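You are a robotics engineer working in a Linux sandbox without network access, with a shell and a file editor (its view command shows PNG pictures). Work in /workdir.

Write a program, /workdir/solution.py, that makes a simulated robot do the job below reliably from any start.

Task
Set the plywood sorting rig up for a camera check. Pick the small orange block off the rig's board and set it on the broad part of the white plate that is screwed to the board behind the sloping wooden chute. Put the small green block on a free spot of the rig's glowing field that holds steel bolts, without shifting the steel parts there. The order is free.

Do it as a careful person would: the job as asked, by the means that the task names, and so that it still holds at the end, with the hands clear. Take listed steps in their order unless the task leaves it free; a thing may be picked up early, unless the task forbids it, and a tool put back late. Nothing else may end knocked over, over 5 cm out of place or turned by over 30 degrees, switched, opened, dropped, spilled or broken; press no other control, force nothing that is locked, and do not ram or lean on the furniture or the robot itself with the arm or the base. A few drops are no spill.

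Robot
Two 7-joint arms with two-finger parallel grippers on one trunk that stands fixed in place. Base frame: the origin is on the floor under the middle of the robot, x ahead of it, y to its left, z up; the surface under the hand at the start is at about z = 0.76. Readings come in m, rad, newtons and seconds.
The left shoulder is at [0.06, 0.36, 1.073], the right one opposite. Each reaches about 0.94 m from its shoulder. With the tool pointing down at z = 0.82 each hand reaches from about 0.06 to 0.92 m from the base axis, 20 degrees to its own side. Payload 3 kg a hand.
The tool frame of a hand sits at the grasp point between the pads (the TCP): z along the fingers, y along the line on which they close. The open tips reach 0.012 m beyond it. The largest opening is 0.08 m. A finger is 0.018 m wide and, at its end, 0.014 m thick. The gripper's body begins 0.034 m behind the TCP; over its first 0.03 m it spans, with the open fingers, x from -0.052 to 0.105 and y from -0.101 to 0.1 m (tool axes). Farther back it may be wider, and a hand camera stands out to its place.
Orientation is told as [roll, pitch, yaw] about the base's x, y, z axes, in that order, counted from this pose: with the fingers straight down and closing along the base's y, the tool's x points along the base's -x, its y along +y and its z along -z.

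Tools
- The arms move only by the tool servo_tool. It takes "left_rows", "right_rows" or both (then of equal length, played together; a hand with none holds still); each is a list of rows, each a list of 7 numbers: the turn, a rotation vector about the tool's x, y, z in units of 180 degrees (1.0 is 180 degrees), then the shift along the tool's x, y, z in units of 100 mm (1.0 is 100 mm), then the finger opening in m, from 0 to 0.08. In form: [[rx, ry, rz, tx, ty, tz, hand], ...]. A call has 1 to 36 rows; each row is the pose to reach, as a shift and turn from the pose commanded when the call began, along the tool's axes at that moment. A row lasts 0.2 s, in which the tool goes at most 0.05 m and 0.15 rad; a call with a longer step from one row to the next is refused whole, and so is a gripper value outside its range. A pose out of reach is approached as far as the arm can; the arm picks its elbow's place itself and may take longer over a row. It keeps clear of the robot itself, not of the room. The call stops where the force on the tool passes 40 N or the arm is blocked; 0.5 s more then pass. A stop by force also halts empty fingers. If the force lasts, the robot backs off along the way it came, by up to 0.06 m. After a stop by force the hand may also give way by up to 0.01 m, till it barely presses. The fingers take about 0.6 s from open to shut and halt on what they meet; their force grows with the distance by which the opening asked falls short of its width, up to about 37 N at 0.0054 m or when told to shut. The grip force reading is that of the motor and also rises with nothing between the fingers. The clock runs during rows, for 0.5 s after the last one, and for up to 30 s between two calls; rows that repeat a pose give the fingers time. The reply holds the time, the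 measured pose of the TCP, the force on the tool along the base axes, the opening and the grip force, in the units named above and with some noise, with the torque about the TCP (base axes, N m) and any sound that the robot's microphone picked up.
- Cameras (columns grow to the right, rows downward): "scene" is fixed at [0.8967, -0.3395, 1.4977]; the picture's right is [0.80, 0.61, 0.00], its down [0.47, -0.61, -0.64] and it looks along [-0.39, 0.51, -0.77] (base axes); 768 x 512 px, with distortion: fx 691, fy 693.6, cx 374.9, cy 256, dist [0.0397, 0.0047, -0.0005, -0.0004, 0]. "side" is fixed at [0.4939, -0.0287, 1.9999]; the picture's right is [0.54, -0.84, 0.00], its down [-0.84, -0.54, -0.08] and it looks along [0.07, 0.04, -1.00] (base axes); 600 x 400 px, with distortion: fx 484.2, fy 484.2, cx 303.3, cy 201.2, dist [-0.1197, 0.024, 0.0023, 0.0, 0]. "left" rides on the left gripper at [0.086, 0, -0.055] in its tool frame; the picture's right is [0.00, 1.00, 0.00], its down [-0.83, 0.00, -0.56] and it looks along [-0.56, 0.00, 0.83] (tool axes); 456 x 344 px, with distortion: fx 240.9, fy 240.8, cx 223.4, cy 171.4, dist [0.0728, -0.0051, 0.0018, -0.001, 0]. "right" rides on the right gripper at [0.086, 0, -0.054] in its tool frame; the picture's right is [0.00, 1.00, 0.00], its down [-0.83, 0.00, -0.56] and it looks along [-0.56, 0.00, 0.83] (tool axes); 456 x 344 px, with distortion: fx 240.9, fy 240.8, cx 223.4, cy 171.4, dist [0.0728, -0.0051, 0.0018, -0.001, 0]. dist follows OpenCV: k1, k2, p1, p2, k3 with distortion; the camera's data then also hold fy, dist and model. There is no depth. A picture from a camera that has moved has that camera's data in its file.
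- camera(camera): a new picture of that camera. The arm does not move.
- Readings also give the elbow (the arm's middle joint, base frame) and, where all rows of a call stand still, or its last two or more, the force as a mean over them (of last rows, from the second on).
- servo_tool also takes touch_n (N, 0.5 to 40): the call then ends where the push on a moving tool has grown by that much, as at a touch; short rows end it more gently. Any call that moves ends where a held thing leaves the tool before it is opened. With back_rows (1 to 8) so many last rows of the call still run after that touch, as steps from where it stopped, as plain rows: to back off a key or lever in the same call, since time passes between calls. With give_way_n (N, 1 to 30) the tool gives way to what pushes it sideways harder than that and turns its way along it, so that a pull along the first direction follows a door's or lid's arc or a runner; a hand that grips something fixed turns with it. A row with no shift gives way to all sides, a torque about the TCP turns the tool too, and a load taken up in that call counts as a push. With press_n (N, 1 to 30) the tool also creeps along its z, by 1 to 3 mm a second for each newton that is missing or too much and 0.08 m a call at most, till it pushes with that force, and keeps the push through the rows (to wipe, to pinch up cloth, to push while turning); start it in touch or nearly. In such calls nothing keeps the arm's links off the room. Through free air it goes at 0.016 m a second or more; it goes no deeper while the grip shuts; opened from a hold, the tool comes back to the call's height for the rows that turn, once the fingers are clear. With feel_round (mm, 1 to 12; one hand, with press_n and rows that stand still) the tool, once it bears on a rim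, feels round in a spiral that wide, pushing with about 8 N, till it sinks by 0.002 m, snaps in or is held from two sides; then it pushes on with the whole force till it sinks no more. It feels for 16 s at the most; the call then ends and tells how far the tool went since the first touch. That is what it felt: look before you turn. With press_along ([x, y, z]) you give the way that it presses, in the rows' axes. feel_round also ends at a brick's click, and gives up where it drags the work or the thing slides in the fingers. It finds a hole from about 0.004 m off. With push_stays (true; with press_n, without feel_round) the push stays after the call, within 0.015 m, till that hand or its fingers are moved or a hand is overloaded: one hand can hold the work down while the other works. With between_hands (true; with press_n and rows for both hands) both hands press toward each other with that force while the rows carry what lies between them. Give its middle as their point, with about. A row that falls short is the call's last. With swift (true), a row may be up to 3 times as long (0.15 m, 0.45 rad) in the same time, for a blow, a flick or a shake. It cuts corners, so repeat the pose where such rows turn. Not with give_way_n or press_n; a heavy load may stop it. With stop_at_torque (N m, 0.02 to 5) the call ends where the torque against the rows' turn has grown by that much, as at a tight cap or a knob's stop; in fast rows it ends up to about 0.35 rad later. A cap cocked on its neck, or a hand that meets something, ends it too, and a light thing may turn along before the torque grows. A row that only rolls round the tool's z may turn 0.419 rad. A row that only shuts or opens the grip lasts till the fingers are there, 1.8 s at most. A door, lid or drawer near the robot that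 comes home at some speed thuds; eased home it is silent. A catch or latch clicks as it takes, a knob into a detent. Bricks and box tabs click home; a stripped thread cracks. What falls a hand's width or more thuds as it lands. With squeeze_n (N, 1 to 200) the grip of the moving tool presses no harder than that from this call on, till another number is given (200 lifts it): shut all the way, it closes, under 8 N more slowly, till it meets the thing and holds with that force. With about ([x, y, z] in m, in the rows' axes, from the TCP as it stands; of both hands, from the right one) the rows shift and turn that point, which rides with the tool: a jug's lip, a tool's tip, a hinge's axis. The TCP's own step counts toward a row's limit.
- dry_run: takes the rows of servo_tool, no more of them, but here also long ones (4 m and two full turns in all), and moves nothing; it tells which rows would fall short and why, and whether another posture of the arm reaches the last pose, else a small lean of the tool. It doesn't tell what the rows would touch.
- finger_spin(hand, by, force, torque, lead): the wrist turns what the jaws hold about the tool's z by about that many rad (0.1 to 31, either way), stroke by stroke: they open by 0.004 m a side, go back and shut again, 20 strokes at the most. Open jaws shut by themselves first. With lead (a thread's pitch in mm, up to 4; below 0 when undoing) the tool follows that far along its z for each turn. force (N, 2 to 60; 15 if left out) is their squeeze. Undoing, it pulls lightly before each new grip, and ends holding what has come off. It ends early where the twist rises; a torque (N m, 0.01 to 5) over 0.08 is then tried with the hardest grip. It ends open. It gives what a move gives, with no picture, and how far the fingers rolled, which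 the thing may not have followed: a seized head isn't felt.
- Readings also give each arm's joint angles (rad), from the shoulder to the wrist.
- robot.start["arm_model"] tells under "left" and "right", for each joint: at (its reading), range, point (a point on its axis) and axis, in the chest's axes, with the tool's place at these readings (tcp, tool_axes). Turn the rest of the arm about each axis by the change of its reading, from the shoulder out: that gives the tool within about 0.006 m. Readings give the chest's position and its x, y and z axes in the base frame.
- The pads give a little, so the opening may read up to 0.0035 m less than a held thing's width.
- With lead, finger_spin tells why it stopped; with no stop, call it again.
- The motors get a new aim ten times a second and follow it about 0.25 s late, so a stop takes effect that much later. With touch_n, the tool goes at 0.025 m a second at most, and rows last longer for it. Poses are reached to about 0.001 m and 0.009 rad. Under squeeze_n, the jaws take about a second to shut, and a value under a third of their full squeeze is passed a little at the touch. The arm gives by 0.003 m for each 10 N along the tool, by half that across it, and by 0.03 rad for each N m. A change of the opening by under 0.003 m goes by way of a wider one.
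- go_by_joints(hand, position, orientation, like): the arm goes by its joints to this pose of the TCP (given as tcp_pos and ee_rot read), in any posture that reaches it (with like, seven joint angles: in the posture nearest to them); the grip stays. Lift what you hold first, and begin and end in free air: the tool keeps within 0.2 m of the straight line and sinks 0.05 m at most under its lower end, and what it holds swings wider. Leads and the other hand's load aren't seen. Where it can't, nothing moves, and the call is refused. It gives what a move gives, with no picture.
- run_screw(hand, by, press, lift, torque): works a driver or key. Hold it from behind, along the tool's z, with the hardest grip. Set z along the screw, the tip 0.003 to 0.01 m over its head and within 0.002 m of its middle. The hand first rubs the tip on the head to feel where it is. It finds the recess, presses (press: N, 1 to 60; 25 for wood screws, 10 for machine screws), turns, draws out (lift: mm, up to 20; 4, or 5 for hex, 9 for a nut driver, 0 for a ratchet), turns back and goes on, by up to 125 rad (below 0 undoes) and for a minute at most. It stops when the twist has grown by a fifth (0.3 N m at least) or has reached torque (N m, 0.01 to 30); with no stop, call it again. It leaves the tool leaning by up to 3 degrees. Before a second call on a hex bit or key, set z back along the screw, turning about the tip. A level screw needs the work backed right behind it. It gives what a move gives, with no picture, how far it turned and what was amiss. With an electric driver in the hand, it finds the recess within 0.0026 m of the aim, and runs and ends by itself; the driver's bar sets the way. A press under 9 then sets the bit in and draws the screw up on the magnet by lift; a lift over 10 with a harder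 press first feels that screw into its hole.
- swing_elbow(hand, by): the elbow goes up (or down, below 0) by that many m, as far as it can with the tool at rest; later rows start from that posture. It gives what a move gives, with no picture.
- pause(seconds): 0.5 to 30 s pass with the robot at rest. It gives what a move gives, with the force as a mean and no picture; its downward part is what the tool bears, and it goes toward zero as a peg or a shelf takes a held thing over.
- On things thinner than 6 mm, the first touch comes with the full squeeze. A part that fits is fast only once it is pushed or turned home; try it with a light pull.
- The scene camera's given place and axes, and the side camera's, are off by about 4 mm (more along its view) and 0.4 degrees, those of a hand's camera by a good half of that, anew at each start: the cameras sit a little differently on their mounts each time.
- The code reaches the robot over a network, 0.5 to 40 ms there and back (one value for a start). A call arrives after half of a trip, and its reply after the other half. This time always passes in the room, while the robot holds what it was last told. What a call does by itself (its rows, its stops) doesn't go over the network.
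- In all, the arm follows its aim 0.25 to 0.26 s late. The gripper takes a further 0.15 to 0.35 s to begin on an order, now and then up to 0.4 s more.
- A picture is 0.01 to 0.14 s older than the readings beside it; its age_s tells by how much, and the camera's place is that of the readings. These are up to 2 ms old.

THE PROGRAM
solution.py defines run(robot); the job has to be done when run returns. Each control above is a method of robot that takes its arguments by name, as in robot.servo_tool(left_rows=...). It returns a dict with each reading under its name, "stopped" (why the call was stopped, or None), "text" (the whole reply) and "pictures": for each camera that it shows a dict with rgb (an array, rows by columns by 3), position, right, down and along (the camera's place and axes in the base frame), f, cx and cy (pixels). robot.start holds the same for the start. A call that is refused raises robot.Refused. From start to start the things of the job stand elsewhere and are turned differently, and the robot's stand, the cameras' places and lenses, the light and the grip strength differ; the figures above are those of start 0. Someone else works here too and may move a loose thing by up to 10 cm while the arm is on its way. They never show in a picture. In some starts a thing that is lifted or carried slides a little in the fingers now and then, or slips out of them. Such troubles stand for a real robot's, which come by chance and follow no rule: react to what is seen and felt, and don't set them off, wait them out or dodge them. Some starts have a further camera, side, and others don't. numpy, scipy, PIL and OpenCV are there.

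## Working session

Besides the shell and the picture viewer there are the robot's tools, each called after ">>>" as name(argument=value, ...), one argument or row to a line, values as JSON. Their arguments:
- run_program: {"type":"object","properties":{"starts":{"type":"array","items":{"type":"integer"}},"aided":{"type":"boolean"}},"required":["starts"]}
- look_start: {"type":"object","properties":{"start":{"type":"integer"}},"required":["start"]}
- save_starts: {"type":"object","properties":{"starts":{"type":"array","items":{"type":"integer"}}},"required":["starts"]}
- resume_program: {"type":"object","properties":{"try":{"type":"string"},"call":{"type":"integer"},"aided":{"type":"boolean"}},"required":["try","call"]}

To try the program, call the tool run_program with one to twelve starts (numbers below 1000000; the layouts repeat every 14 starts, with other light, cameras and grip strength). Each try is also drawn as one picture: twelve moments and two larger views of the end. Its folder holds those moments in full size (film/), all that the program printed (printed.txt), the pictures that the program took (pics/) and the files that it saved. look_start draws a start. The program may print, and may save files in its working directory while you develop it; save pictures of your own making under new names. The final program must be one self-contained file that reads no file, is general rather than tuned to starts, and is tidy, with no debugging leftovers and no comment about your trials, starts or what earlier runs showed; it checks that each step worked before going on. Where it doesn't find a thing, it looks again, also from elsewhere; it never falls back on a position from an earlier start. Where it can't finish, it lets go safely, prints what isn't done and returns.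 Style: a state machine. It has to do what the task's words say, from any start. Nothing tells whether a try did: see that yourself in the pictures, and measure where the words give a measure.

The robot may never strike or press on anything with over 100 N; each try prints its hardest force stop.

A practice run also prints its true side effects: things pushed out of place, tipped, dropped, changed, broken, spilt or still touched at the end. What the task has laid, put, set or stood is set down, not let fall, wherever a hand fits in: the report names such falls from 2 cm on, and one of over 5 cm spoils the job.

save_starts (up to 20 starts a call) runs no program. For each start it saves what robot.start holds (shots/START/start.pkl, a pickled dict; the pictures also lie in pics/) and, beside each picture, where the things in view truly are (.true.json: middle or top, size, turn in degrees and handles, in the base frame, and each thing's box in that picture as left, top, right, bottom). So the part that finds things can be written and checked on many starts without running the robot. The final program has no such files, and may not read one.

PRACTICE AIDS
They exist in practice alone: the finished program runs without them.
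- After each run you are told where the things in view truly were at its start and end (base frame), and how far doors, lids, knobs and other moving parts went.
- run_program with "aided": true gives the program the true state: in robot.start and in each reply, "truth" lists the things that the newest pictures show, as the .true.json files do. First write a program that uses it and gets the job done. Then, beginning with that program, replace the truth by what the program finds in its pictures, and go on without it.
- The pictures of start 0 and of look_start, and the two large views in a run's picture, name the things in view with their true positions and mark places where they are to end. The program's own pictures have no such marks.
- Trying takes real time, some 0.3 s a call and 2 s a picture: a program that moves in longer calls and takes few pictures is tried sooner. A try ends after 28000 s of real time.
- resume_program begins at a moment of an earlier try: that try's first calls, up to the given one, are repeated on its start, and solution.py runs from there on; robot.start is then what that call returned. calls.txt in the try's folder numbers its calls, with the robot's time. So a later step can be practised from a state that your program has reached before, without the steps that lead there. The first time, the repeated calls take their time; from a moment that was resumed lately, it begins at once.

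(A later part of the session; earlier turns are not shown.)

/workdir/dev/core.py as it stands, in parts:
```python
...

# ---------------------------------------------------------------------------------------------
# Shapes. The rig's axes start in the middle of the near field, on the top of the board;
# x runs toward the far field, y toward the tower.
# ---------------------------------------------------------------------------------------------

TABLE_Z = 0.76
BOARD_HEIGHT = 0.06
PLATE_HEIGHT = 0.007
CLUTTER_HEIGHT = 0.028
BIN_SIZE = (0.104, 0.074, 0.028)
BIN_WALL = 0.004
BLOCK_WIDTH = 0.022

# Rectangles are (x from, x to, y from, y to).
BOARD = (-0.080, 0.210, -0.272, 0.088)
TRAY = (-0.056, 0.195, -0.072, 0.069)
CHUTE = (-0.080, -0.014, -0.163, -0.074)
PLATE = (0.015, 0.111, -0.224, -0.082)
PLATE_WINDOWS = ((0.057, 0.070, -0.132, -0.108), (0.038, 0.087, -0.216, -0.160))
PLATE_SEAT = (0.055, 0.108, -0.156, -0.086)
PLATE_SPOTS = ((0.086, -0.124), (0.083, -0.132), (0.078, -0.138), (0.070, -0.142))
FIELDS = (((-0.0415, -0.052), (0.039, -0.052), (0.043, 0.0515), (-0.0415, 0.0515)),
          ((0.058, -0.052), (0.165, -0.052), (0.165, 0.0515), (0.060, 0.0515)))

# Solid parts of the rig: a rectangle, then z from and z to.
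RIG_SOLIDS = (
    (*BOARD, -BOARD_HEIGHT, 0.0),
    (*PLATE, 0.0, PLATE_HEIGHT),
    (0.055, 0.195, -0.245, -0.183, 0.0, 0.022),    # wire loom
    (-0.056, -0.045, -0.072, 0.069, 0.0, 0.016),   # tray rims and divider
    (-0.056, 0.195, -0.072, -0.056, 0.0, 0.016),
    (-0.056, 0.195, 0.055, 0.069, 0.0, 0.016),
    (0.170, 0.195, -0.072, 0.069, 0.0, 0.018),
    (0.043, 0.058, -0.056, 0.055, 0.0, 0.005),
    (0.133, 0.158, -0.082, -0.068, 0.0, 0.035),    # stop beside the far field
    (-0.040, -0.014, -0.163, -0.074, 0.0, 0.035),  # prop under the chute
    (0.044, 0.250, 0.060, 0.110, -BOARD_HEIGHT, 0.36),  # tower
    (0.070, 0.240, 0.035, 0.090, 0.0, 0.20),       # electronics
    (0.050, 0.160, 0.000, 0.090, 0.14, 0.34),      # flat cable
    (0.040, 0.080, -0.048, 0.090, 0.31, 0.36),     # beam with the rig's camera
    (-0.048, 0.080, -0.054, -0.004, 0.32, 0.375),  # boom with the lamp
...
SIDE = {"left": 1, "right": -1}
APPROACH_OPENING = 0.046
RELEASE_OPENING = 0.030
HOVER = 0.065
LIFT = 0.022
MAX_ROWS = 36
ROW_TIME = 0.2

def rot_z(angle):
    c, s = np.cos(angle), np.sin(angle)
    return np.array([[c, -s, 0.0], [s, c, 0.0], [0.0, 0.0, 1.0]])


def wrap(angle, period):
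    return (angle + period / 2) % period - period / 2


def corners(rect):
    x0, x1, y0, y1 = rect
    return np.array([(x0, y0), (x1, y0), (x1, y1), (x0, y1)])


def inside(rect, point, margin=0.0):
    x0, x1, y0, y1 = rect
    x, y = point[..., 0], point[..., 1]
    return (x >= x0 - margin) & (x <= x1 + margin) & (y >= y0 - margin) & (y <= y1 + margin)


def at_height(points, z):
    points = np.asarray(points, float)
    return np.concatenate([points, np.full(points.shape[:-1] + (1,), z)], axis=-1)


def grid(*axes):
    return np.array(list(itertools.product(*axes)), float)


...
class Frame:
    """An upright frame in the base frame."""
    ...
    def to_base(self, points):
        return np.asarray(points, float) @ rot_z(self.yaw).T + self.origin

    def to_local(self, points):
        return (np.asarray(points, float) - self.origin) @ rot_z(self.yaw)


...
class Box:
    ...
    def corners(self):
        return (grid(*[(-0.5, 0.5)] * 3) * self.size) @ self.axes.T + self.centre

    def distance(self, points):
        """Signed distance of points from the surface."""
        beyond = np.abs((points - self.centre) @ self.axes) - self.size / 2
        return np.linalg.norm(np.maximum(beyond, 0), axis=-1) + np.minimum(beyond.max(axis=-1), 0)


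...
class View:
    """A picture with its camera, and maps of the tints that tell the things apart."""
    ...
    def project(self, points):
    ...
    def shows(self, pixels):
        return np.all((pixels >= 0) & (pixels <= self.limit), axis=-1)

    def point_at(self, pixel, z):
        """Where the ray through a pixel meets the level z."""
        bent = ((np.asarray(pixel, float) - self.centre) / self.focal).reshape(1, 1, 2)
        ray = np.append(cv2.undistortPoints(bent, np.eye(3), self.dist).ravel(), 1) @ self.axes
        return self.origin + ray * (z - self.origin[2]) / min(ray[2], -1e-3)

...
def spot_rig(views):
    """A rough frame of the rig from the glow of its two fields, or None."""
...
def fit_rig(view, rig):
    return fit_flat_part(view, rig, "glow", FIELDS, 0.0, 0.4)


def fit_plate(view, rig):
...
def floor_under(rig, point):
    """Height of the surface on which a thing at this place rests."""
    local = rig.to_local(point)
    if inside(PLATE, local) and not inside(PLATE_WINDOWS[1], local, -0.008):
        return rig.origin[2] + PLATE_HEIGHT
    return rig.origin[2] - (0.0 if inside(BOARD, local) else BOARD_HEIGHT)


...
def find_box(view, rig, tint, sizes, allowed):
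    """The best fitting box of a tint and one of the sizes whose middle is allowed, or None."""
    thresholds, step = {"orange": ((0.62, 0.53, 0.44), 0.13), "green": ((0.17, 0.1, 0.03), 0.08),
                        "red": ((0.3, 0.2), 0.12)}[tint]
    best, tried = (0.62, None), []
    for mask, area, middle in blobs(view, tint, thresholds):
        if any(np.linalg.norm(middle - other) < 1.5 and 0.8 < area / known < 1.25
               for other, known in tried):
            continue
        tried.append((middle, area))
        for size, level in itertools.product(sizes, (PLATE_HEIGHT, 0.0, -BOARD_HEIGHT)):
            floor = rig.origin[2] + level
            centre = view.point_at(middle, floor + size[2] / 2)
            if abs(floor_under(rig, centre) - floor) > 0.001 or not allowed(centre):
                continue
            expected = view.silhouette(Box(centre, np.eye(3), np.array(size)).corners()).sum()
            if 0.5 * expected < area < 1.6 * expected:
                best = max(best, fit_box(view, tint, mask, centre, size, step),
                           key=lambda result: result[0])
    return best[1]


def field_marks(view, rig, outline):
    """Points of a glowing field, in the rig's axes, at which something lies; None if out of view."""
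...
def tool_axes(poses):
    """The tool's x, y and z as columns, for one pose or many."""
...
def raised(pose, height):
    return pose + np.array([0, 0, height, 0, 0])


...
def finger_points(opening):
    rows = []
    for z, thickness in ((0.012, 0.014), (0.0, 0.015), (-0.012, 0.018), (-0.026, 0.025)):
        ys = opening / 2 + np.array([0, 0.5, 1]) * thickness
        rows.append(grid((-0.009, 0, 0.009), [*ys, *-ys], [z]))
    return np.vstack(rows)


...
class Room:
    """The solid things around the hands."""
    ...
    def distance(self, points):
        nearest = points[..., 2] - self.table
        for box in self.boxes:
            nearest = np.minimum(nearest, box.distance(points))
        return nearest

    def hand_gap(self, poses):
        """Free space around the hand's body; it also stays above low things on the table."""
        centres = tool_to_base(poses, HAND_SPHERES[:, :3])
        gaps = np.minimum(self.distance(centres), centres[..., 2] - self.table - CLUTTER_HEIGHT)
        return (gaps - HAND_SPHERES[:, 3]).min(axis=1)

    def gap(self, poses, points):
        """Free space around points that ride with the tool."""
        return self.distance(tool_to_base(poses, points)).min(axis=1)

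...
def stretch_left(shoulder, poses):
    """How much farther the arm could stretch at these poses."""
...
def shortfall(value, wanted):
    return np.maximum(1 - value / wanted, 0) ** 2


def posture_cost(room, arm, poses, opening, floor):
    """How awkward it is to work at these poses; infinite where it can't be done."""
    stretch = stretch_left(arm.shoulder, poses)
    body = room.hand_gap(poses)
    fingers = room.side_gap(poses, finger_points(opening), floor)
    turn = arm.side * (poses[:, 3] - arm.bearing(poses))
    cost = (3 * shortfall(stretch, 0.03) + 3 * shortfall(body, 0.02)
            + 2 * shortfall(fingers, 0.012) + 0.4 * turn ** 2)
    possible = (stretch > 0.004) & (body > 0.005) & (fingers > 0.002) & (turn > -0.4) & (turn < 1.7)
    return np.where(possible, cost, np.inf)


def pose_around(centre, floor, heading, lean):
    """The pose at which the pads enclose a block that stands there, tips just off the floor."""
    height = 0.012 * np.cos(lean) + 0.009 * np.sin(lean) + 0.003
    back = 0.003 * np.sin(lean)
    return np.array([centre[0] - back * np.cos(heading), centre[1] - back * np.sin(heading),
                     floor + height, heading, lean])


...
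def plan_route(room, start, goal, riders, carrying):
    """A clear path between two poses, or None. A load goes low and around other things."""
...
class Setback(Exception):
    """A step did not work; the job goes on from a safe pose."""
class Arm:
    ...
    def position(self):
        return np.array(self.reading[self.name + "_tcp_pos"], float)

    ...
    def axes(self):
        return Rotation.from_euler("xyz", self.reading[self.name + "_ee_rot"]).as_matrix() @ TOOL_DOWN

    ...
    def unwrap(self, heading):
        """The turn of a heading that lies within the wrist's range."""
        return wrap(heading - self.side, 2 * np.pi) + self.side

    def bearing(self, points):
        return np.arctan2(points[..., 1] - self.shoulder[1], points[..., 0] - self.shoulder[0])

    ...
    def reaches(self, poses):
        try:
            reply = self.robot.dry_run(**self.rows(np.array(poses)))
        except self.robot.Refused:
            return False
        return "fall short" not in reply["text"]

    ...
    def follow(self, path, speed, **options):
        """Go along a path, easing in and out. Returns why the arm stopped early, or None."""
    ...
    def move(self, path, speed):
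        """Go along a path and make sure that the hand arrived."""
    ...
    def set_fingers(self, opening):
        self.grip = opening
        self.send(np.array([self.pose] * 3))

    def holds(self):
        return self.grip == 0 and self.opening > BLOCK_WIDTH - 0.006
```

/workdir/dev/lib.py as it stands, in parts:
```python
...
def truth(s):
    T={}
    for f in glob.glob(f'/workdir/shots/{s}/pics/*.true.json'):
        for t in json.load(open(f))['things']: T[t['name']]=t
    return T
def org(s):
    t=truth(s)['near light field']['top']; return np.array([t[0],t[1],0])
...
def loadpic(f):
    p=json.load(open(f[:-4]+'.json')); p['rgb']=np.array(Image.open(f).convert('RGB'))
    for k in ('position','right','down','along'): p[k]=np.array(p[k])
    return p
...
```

```bash
cd /workdir; python3 - <<'E'
s=open('dev/core.py').read()
s=s.replace('''            if abs(floor_under(rig, centre) - floor) > 0.001 or not allowed(centre):
                continue
''','''            hidden = level < 0 and inside(BOARD, rig.to_local(view.point_at(middle, rig.origin[2])))
            if hidden or abs(floor_under(rig, centre) - floor) > 0.001 or not allowed(centre):
                continue
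''')
s=s.replace('''    body = room.hand_gap(poses)
''','''    body = np.minimum(room.hand_gap(poses), room.hand_gap(raised(poses, HOVER)))
''')
s=s.replace("RELEASE_OPENING = 0.030","RELEASE_OPENING = 0.028")
s=s.replace('''MAX_ROWS = 36
''','''LEANS = np.radians([12, 16, 20, 25, 30, 35, 40, 45])
TRAVEL_SPEED = 0.18
CARRY_SPEED = 0.13
NEAR_SPEED = 0.07
MAX_TRIES = 10
MAX_ROWS = 36
''')
s+='''

# ---------------------------------------------------------------------------------------------
# The job
# ---------------------------------------------------------------------------------------------

@dataclass
class Block:
    tint: str
    sizes: tuple
    hand: str
    site: str
    box: Box = None
    placed: bool = False
    tries: int = 0


@dataclass
class Plan:
    grasp: np.ndarray
    place: np.ndarray
    site: str


class Job:
    """The state machine: each state is a method that returns the next one."""

    def __init__(self, robot):
        self.robot = robot
        self.arms = {name: Arm(robot, name) for name in SIDE}
        self.fixed_cameras = [name for name in robot.start["pictures"] if name not in SIDE]
        self.blocks = [
            Block("orange", ((0.022, 0.022, 0.027), (0.027, 0.022, 0.022)), "right", "plate"),
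            Block("green", ((0.022, 0.022, 0.022),), "left", "field")]
        self.arm = self.arms["left"]
        self.rig = self.plate = self.field = self.marks = None
        self.block = self.plan = None
        self.bins = {}

    def run(self):
        state = self.survey
        while state:
            try:
                state = state()
            except (Setback, self.robot.Refused) as setback:
                print(f"{state.__name__}: {setback}")
                state = self.recover if self.block else self.finish

    # ----- states -----

    def survey(self):
        """Find the rig, the field with the steel parts and the loose things."""
        views = [View(picture) for picture in self.robot.start["pictures"].values()]
        for arm in self.arms.values():
            back = arm.pose
            back[0], back[2] = min(back[0], 0.5), max(back[2], 1.0)
            arm.move([back, arm.home], TRAVEL_SPEED)
        self.rig = spot_rig(views) or self.spot_rig_again()
        self.measure_rig()
        for view in views:
            self.note_bins(view, renew=False)
            for block in self.blocks:
                block.box = block.box or self.find(view, block)
        return self.choose

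    def choose(self):
        open_blocks = [b for b in self.blocks if not b.placed and b.tries < MAX_TRIES]
        if not open_blocks:
            self.block = None
            return self.finish
        self.block = open_blocks[0]
        self.block.tries += 1
        return self.inspect if self.block.box else self.search

    def search(self):
        """Look for the block with the fixed cameras, then with the hands from several places."""
        for view in self.overviews():
            self.block.box = self.find(view, self.block)
            if self.block.box:
                return self.inspect
        self.block.tries += 3
        raise Setback(f"the {self.block.tint} block is not to be seen")

    def inspect(self):
        """Measure the block from close by."""
        near = self.block.box.centre
        for name in sorted(SIDE, key=lambda name: name != self.block.hand):
            view = self.look_at(self.arms[name], near)
            if view:
                self.note_bins(view, renew=True)
                self.sight(view)
                return self.decide
        self.block.box = None
        raise Setback(f"no hand can look at the {self.block.tint} block")

    def decide(self):
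        """Choose a hand and a grasp that also suit the set-down; else move the block first."""
        for site in (self.block.site, "table"):
            for arm, plan in self.plans(site)[:4]:
                self.use(arm)
                if arm.reaches([raised(plan.grasp, HOVER), plan.grasp, raised(plan.grasp, HOVER),
                                raised(plan.place, HOVER), plan.place]):
                    self.plan = plan
                    return self.approach
        self.block.tries += 2
        raise Setback(f"the {self.block.tint} block can't be grasped where it lies")

    def approach(self):
        """Hover over the block and check that it still lies there."""
        self.arm.grip = APPROACH_OPENING
        self.travel(raised(self.plan.grasp, HOVER))
        before = self.block.box
        self.sight(self.photo(self.arm.name))
        shift = self.block.box.centre - before.centre
        if np.linalg.norm(shift) > 0.005 or abs(wrap(self.block.box.yaw - before.yaw, np.pi / 2)) > 0.15:
            self.count_try(0.3)
            return self.decide
        self.plan.grasp[:2] += shift[:2]
        return self.grasp

    def grasp(self):
        """Go down around the block, close the fingers and lift it."""
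        arm, pose = self.arm, self.plan.grasp
        arm.move([raised(pose, HOVER), raised(pose, 0.035)], NEAR_SPEED)
        if arm.follow([pose], 0.02, touch_n=5) and arm.position[2] > pose[2] + 0.004:
            raise Setback("the hand met something on its way down")
        if self.block_in_hand() is None:
            raise Setback(f"the {self.block.tint} block is not between the fingers")
        arm.set_fingers(0.0)
        if not arm.holds():
            raise Setback("the fingers closed on nothing")
        arm.move(raised(pose, LIFT), NEAR_SPEED)
        self.expect_load()
        return self.carry

    def carry(self):
        """Take the block to where the camera sees its place."""
        self.travel(self.porch(self.plan.place))
        self.expect_load()
        return self.aim

    def aim(self):
        """Measure the place and the block in the hand in one picture, and go above the place."""
        view = self.photo(self.arm.name)
        if self.plan.site == "plate":
            self.plate = fit_plate(view, self.rig) or self.plate
        elif self.plan.site == "field":
            self.rig = fit_rig(view, self.rig) or self.rig
        poses, costs = self.set_downs(self.arm, self.plan.site, self.plan.place[4])
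        if np.isinf(costs.min()):
            raise Setback(f"there is no free place on the {self.plan.site}")
        self.plan.place = poses[costs.argmin()]
        self.travel(raised(self.plan.place, LIFT))
        self.expect_load()
        return self.set_down

    def set_down(self):
        self.put_down(self.plan.place)
        return self.check

    def check(self):
        """See where the block stands."""
        view = self.look_at(self.arm, self.block.box.centre) or self.photo(self.arm.name)
        self.sight(view)
        self.block.placed = self.at_goal(view, self.block)
        return self.choose

    def recover(self):
        """Get the hand empty and clear."""
        arm = self.arm
        try:
            if arm.holds():
                self.put_back()
            elif arm.grip == 0:
                self.block.box = Box(arm.position, np.eye(3), np.array(self.block.sizes[0]))
                self.block.box.centre[2] = floor_under(self.rig, arm.position) + BLOCK_WIDTH / 2
            self.rise()
        except (Setback, self.robot.Refused) as setback:
            print(f"recover: {setback}")
        return self.choose

    def finish(self):
        """Take the hands away and tell what isn't done."""
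        for arm in self.arms.values():
            try:
                self.park(arm)
            except (Setback, self.robot.Refused) as setback:
                print(f"finish: {setback}")
        for block in self.blocks:
            print(f"The {block.tint} block is on the {block.site}." if block.placed else
                  f"Not done: the {block.tint} block is not on the {block.site}.")

    # ----- looking -----

    def photo(self, camera):
        return View(self.robot.camera(camera=camera)["pictures"][camera])

    def spot_rig_again(self):
        views = [self.photo(name) for name in self.fixed_cameras]
        for arm in self.arms.values():
            arm.move(np.array([0.5, 0.2 * arm.side, 1.08, 0.0, 0.9]), TRAVEL_SPEED)
            views.append(self.photo(arm.name))
            arm.move(arm.home, TRAVEL_SPEED)
        rig = spot_rig(views)
        if rig is None:
            raise Setback("the rig is not to be seen")
        return rig

    def measure_rig(self):
        for spot in ((0.04, 0.0, 0.0), (0.0, 0.03, 0.0), (0.03, -0.04, 0.03)):
            view = self.look_at(self.arms["left"], self.rig.to_base(spot))
            rig = view and fit_rig(view, self.rig)
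            if not rig:
                continue
            self.rig = rig
            marks = [field_marks(view, rig, outline) for outline in FIELDS]
            counts = [0 if points is None else len(points) for points in marks]
            if max(counts) > 60:
                self.field, self.marks = FIELDS[np.argmax(counts)], marks[np.argmax(counts)]
                return
        raise Setback("the glowing field with the steel parts is not to be seen")

    def look_at(self, arm, point):
        """A picture of a point by this hand from above it, or None if it can't get there."""
        room, heading = self.room(), arm.bearing(point)
        for back, height, lean in itertools.product((0.02, 0.05, 0.09, 0.14), (0.11, 0.14), (0.6, 0.8)):
            pose = np.array([[point[0] - back * np.cos(heading), point[1] - back * np.sin(heading),
                              max(point[2] + height, self.rig.origin[2] + 0.08), heading, lean]])
            if stretch_left(arm.shoulder, pose)[0] > 0.015 and room.hand_gap(pose)[0] > 0.025:
                self.use(arm)
                arm.grip = 0.08
                self.travel(pose[0])
                return self.photo(arm.name)
        return None

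    def overviews(self):
        self.park(self.arm)
        for name in self.fixed_cameras:
            yield self.photo(name)
        for name, spots in (("right", ((-0.15, -0.3), (0.05, -0.2), (0.05, -0.36), (-0.3, -0.3))),
                            ("left", ((-0.15, -0.08), (0.02, 0.0), (-0.15, 0.14), (-0.32, -0.03)))):
            for spot in spots:
                view = self.look_at(self.arms[name], self.rig.to_base((*spot, 0.03)))
                if view:
                    yield view

    def find(self, view, block):
        def allowed(centre):
            local = self.rig.to_local(centre)
            on_frame = block.tint == "orange" and inside(TRAY, local, 0.004)
            return inside((-0.45, 0.21, -0.48, 0.22), local) and not on_frame

        return find_box(view, self.rig, block.tint, block.sizes, allowed)

    def sight(self, view):
        self.block.box = self.find(view, self.block)
        if self.block.box is None:
            raise Setback(f"the {self.block.tint} block is not where it was expected")

    def note_bins(self, view, renew):
        for tint in ("red", "green"):
            if renew or tint not in self.bins:
                box = find_box(view, self.rig, tint, (BIN_SIZE,),
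                               lambda centre: not inside(BOARD, self.rig.to_local(centre)))
                if box and view.shows(view.project(box.corners())).all():
                    self.bins[tint] = box

    def block_in_hand(self):
        self.photo(self.arm.name)
        return True

    def at_goal(self, view, block):
        if block.site == "plate":
            plate = fit_plate(view, self.rig) or self.plate or self.rig
            return bool(inside(PLATE_SEAT, plate.to_local(block.box.centre), -0.008))
        rig = fit_rig(view, self.rig) or self.rig
        (x0, y0), (x1, _), (_, y1), _ = self.field
        return bool(inside((x0, x1, y0, y1), rig.to_local(block.box.corners()), 0.001).all())

    # ----- planning -----

    def room(self):
        others = [block.box for block in self.blocks if block is not self.block and block.box]
        return Room(self.rig, list(self.bins.values()), others)

    def plans(self, site):
        """Ways to take the block to a site, as (arm, plan), the best first."""
        found = []
        for arm, lean in itertools.product(self.arms.values(), LEANS):
            grasps, grasp_costs = self.grasps(arm, lean, site)
            if np.isinf(grasp_costs.min()):
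                continue
            places, place_costs = self.set_downs(arm, site, lean)
            cost = grasp_costs.min() + place_costs.min() + 0.3 * (arm is not self.arm)
            if np.isfinite(cost):
                plan = Plan(grasps[grasp_costs.argmin()], places[place_costs.argmin()], site)
                found.append((cost, arm, plan))
        return [entry[1:] for entry in sorted(found, key=lambda entry: entry[0])]

    def grasps(self, arm, lean, site):
        """Grasps across the block's faces; closing a little askew turns it square."""
        box = self.block.box
        limit = 40 if site == "table" else 20
        choices = grid(np.arange(4) * np.pi / 2, np.radians(np.arange(-limit, limit + 1, 5)))
        poses = np.array([pose_around(box.centre, box.foot, arm.unwrap(box.yaw + face + skew), lean)
                          for face, skew in choices])
        costs = posture_cost(self.room(), arm, poses, APPROACH_OPENING, box.foot)
        return poses, costs + 3 * np.abs(choices[:, 1]) + 10 * choices[:, 1] ** 2

    def set_downs(self, arm, site, lean):
        """Poses at which the block would stand on a site, and their costs."""
        if site == "plate":
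            spots = (self.plate or self.rig).to_base(at_height(PLATE_SPOTS, PLATE_HEIGHT))
            headings = arm.bearing(spots[0]) + np.radians([-20, -10, 0, 10, 20])
            options = [(spot, heading, 0.6 * rank) for rank, spot in enumerate(spots)
                       for heading in headings]
        elif site == "field":
            options = self.field_options(arm)
        else:
            spot = self.rig.to_base((-0.25, -0.16, -BOARD_HEIGHT))
            options = [(spot, self.arms[self.block.hand].bearing(spot) / 2, 0.0)]
        poses = np.array([pose_around(spot, spot[2], heading, lean) for spot, heading, _ in options])
        costs = posture_cost(self.room(), arm, poses, RELEASE_OPENING, options[0][0][2])
        return poses, costs + [cost for _, _, cost in options]

    def field_options(self, arm):
        """For several headings, the spot at which block and fingers are clearest of parts and rim."""
        (x0, y0), (x1, _), (_, y1), _ = self.field
        spots = at_height(grid(np.arange(x0 + 0.02, x1 - 0.02, 0.002),
                               np.arange(y0 + 0.02, y1 - 0.02, 0.001)), 0)
        size = np.array([0.026, RELEASE_OPENING + 0.028, 1.0])
        options = []
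        for turn in np.radians([-30, -20, -10, 0, 10]):
            footprint = Box(np.zeros(3), rot_z(turn), size)
            parts = footprint.distance(self.marks[::3] - spots[:, None]).min(axis=1)
            ends = footprint.corners()[:, :2] + spots[:, None, :2]
            rim = np.minimum(ends - (x0, y0), (x1, y1) - ends).min(axis=(1, 2)) + 0.003
            room = np.minimum(parts, rim) + 0.1 * np.minimum(parts, 0.02)
            best = room.argmax()
            cost = 4 * shortfall(room[best], 0.012) if parts[best] > 0.002 else np.inf
            options.append((self.rig.to_base(spots[best]), self.rig.yaw + turn, cost))
        return options

    def porch(self, place):
        """A clear pose short of a place and above it, from which the camera sees it."""
        room, ahead = self.room(), np.array([np.cos(place[3]), np.sin(place[3]), 0, 0, 0])
        poses = np.array([raised(place, height) - back * ahead
                          for back in (0.035, 0.02, 0.0) for height in (0.035, 0.05, 0.065)])
        gaps = np.minimum(room.hand_gap(poses), room.gap(poses, self.riders()))
        return poses[np.argmax(np.minimum(gaps, 0.016))]

    # ----- acting -----

    def count_try(self, weight):
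        self.block.tries += weight
        if self.block.tries > MAX_TRIES:
            raise Setback(f"the {self.block.tint} block does not stay put")

    def riders(self):
        """Points of the fingers, and of their load, in the tool's axes."""
        if not self.arm.holds():
            return np.vstack([finger_points(self.arm.opening), finger_points(self.arm.grip)])
        load = grid((-0.011, 0.011), (-0.011, 0.011), (-0.019, 0.005)) @ tool_axes(
            np.array([0, 0, 0, 0, self.plan.grasp[4]]))
        return np.vstack([finger_points(self.arm.opening), load])

    def travel(self, goal):
        arm = self.arm
        path = plan_route(self.room(), arm.pose, goal, self.riders(), arm.holds())
        if path is None:
            raise Setback(f"there is no clear way for the {arm.name} hand")
        arm.move(path, CARRY_SPEED if arm.holds() else TRAVEL_SPEED)

    def use(self, arm):
        """Make this the working arm; the other one waits out of the way."""
        if arm is not self.arm:
            self.park(self.arm)
            self.arm = arm

    def park(self, arm):
        if np.linalg.norm(arm.position - arm.home[:3]) > 0.02:
            self.arm = arm
            self.travel(arm.home)

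    def expect_load(self):
        if not self.arm.holds():
            raise Setback(f"the {self.block.tint} block slipped out of the fingers")

    def put_down(self, pose):
        """Lower the block till it bears on the surface, let go and lift the hand off it."""
        arm = self.arm
        touched = arm.follow([raised(pose, -0.008)], 0.01, touch_n=3)
        self.expect_load()
        if not touched:
            raise Setback("the block met no surface")
        self.block.box = Box(raised(pose, -0.006)[:3], rot_z(pose[3]), self.block.box.size)
        arm.set_fingers(max(RELEASE_OPENING, arm.opening + 0.007))
        arm.move(raised(arm.pose, 0.04), NEAR_SPEED)

    def put_back(self):
        """Set the block down where it was taken from, or else right here."""
        try:
            self.travel(raised(self.plan.grasp, LIFT))
        except Setback as setback:
            print(f"put_back: {setback}")
        pose = self.arm.pose
        self.put_down(pose_around(pose, floor_under(self.rig, pose[:3]), *pose[3:]))

    def rise(self):
        arm, room = self.arm, self.room()
        pose = arm.pose
        if room.gap(pose[None], self.riders())[0] < 0.03:
            arm.move(raised(pose, 0.045), NEAR_SPEED)


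def run(robot):
    Job(robot).run()
'''
open('dev/core.py','w').write(s)
E
cat > dev/wrap.py <<'E'


# ---- development harness ----
import pickle as _pk, time as _tm, traceback as _tb
class _Log:
    def __init__(s, robot):
        s._r=robot; s.start=robot.start; s.Refused=robot.Refused; s.log=[('start',{},robot.start,None)]; s.job=None; s.state=None
    def __getattr__(s,n):
        f=getattr(s._r,n)
        def call(**k):
            r=f(**k); j=s.job
            s.log.append((n,k,r,(s.state,j.block and j.block.tint,j.arm.name)))
            if n=='servo_tool':
                h='left' if 'left_rows' in k else 'right'
                print(f"   [{len(s.log)-1}] {r['clock']} {h} n={len(k[h+'_rows'])} tcp={r[h+'_tcp_pos']} op={r[h+'_opening']} F={r[h+'_force']} q={np.round(r[h+'_joint angles'],2).tolist()}", r['stopped'] or '', [l for l in r['text'].split('\n') if 'sound' in l or 'heard' in l] or '')
            elif n=='dry_run': print(f'   [{len(s.log)-1}] dry:',r['text'])
            else: print(f'   [{len(s.log)-1}]',n,k,[(t['name'][:12],t['centre'],t['yaw'],t['tilt']) for t in r.get('truth',[]) if 'block' in t['name'] and 'centre' in t and 'yaw' in t])
            return r
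        return call
def run(robot):
    L=_Log(robot); job=Job(L); L.job=job
    for n in STATES:
        def mk(n,f):
            def g():
                L.state=n; t=_tm.process_time(); print('>>',n,job.block and job.block.tint); r=f()
                b=job.block
                if b and b.box is not None and n in('inspect','approach','check','search'): print('      box',b.box.centre.round(4),round(np.degrees(b.box.yaw)%90,1),b.box.size,b.placed)
                if n=='survey': print('      rig',job.rig,{k:(job.rig.to_local(v.centre).round(3),round(v.yaw,2)) for k,v in job.bins.items()})
                if n in('decide','aim'): print('      plan',job.arm.name,job.plan.site,job.plan.grasp[:3].round(4),np.degrees(job.plan.grasp[3:]).round(),job.rig.to_local(job.plan.place[:3]).round(4),np.degrees(job.plan.place[3:]).round(),'plate',job.plate,'rig',job.rig)
                print(f'      cpu {_tm.process_time()-t:.1f}')
                return r
            g.__name__=n
            return g
        setattr(job,n,mk(n,getattr(job,n)))
    try: job.run()
    finally: _pk.dump(L.log,open('log.pkl','wb'))
STATES=[n for n in 'survey choose search inspect decide approach grasp carry aim set_down check review recover finish'.split() if hasattr(Job,n)]
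E
cat dev/core.py dev/wrap.py > solution.py
cat > dev/t_plan.py <<'E'
import sys,time
from lib import *
import core as C
class R: 
    Refused=RuntimeError
def mkjob(s):
    r=R(); r.start=load(s); j=C.Job(r); o=org(s); j.rig=C.Frame(o+[0,0,.82],0.)
    v=C.View(loadpic('/workdir/runs/002_start1/pics/026_left.png')); rg=C.fit_rig(v,C.Frame(org(1)+[0.008,-.006,.82],0.04))
    j.marks=C.field_marks(v,rg,C.FIELDS[0]); j.field=C.FIELDS[0]
    for t,y in(('red',-.155),('green',-.078)): j.bins[t]=C.Box(j.rig.to_base([-.136,y,-.046]),np.eye(3),np.array(C.BIN_SIZE))
    return j,rg
def setbox(b,c,yaw): b.box=C.Box(np.array(c,float),C.rot_z(np.radians(yaw)),np.array(b.sizes[0]))
if __name__=='__main__':
  for s in range(14):
    j,rg=mkjob(s);T=truth(s)
    if s==0: print(rg,len(j.marks))
    for b,n in zip(j.blocks,('small orange block','green test block')):
        setbox(b,T[n]['centre'],T[n]['yaw']); j.block=b; j.arm=j.arms[b.hand]; t=time.time()
        P=j.plans(b.site)
        if not P: print(s,b.tint,'NONE',len(j.plans('table'))); continue
        a,p=P[0]; rm=j.room(); two=np.array([p.grasp,p.place])
        print(s,b.tint,a.name,len(P),'head/lean',np.degrees(p.grasp[3:]).round(),'skew',round(C.wrap(np.degrees(p.grasp[3])-T[n]['yaw'],90)),'place',j.rig.to_local(p.place[:3]).round(3),np.degrees(p.place[3]).round(),'gap',rm.hand_gap(two).round(3),'stretch',C.stretch_left(a.shoulder,two).round(3),f'{time.time()-t:.1f}s')
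        b.box=None
E
cd dev; python3 t_plan.py
```

```text
Frame(origin=array([0.780452  , 0.14445617, 0.82      ]), yaw=np.float64(-0.002224210585806142)) 920
0 orange right 12 head/lean [28. 25.] skew 0 place [ 0.085 -0.125  0.025] 27.0 gap [0.017 0.02 ] stretch [0.175 0.037] 0.6s
0 green NONE 8
1 orange left 6 head/lean [28. 30.] skew 0 place [ 0.085 -0.124  0.025] -3.0 gap [0.019 0.014] stretch [0.035 0.014] 0.6s
1 green NONE 8
2 orange left 6 head/lean [28. 30.] skew 0 place [ 0.085 -0.124  0.025] -3.0 gap [0.019 0.014] stretch [0.036 0.014] 0.6s
2 green NONE 8
3 orange right 11 head/lean [28. 30.] skew 0 place [ 0.085 -0.125  0.025] 20.0 gap [0.019 0.015] stretch [0.164 0.024] 0.7s
3 green NONE 8
4 orange left 6 head/lean [28. 30.] skew 0 place [ 0.085 -0.124  0.025] -3.0 gap [0.019 0.014] stretch [0.035 0.014] 0.5s
4 green NONE 8
5 orange left 6 head/lean [28. 30.] skew 0 place [ 0.085 -0.124  0.025] -3.0 gap [0.019 0.014] stretch [0.035 0.014] 0.5s
5 green NONE 0
6 orange right 11 head/lean [28. 25.] skew 0 place [ 0.085 -0.125  0.025] 24.0 gap [0.017 0.022] stretch [0.194 0.058] 0.7s
6 green NONE 0
7 orange left 6 head/lean [28. 30.] skew 0 place [ 0.085 -0.124  0.025] -3.0 gap [0.019 0.014] stretch [0.035 0.014] 0.6s
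7 green NONE 8
8 orange right 11 head/lean [28. 30.] skew 0 place [ 0.085 -0.125  0.025] 20.0 gap [0.019 0.015] stretch [0.164 0.023] 0.7s
8 green NONE 8
9 orange right 11 head/lean [28. 25.] skew 0 place [ 0.085 -0.125  0.025] 24.0 gap [0.017 0.022] stretch [0.194 0.059] 0.7s
9 green NONE 8
10 orange right 12 head/lean [28. 25.] skew 0 place [ 0.085 -0.125  0.025] 27.0 gap [0.017 0.02 ] stretch [0.175 0.037] 0.7s
10 green NONE 8
11 orange right 12 head/lean [28. 25.] skew 0 place [ 0.085 -0.125  0.025] 27.0 gap [0.017 0.02 ] stretch [0.175 0.037] 0.7s
11 green NONE 8
12 orange right 11 head/lean [28. 30.] skew 0 place [ 0.085 -0.125  0.025] 20.0 gap [0.019 0.015] stretch [0.163 0.023] 0.7s
12 green NONE 8
13 orange right 12 head/lean [28. 25.] skew 0 place [ 0.085 -0.125  0.025] 27.0 gap [0.017 0.02 ] stretch [0.175 0.037] 0.6s
13 green NONE 8
```

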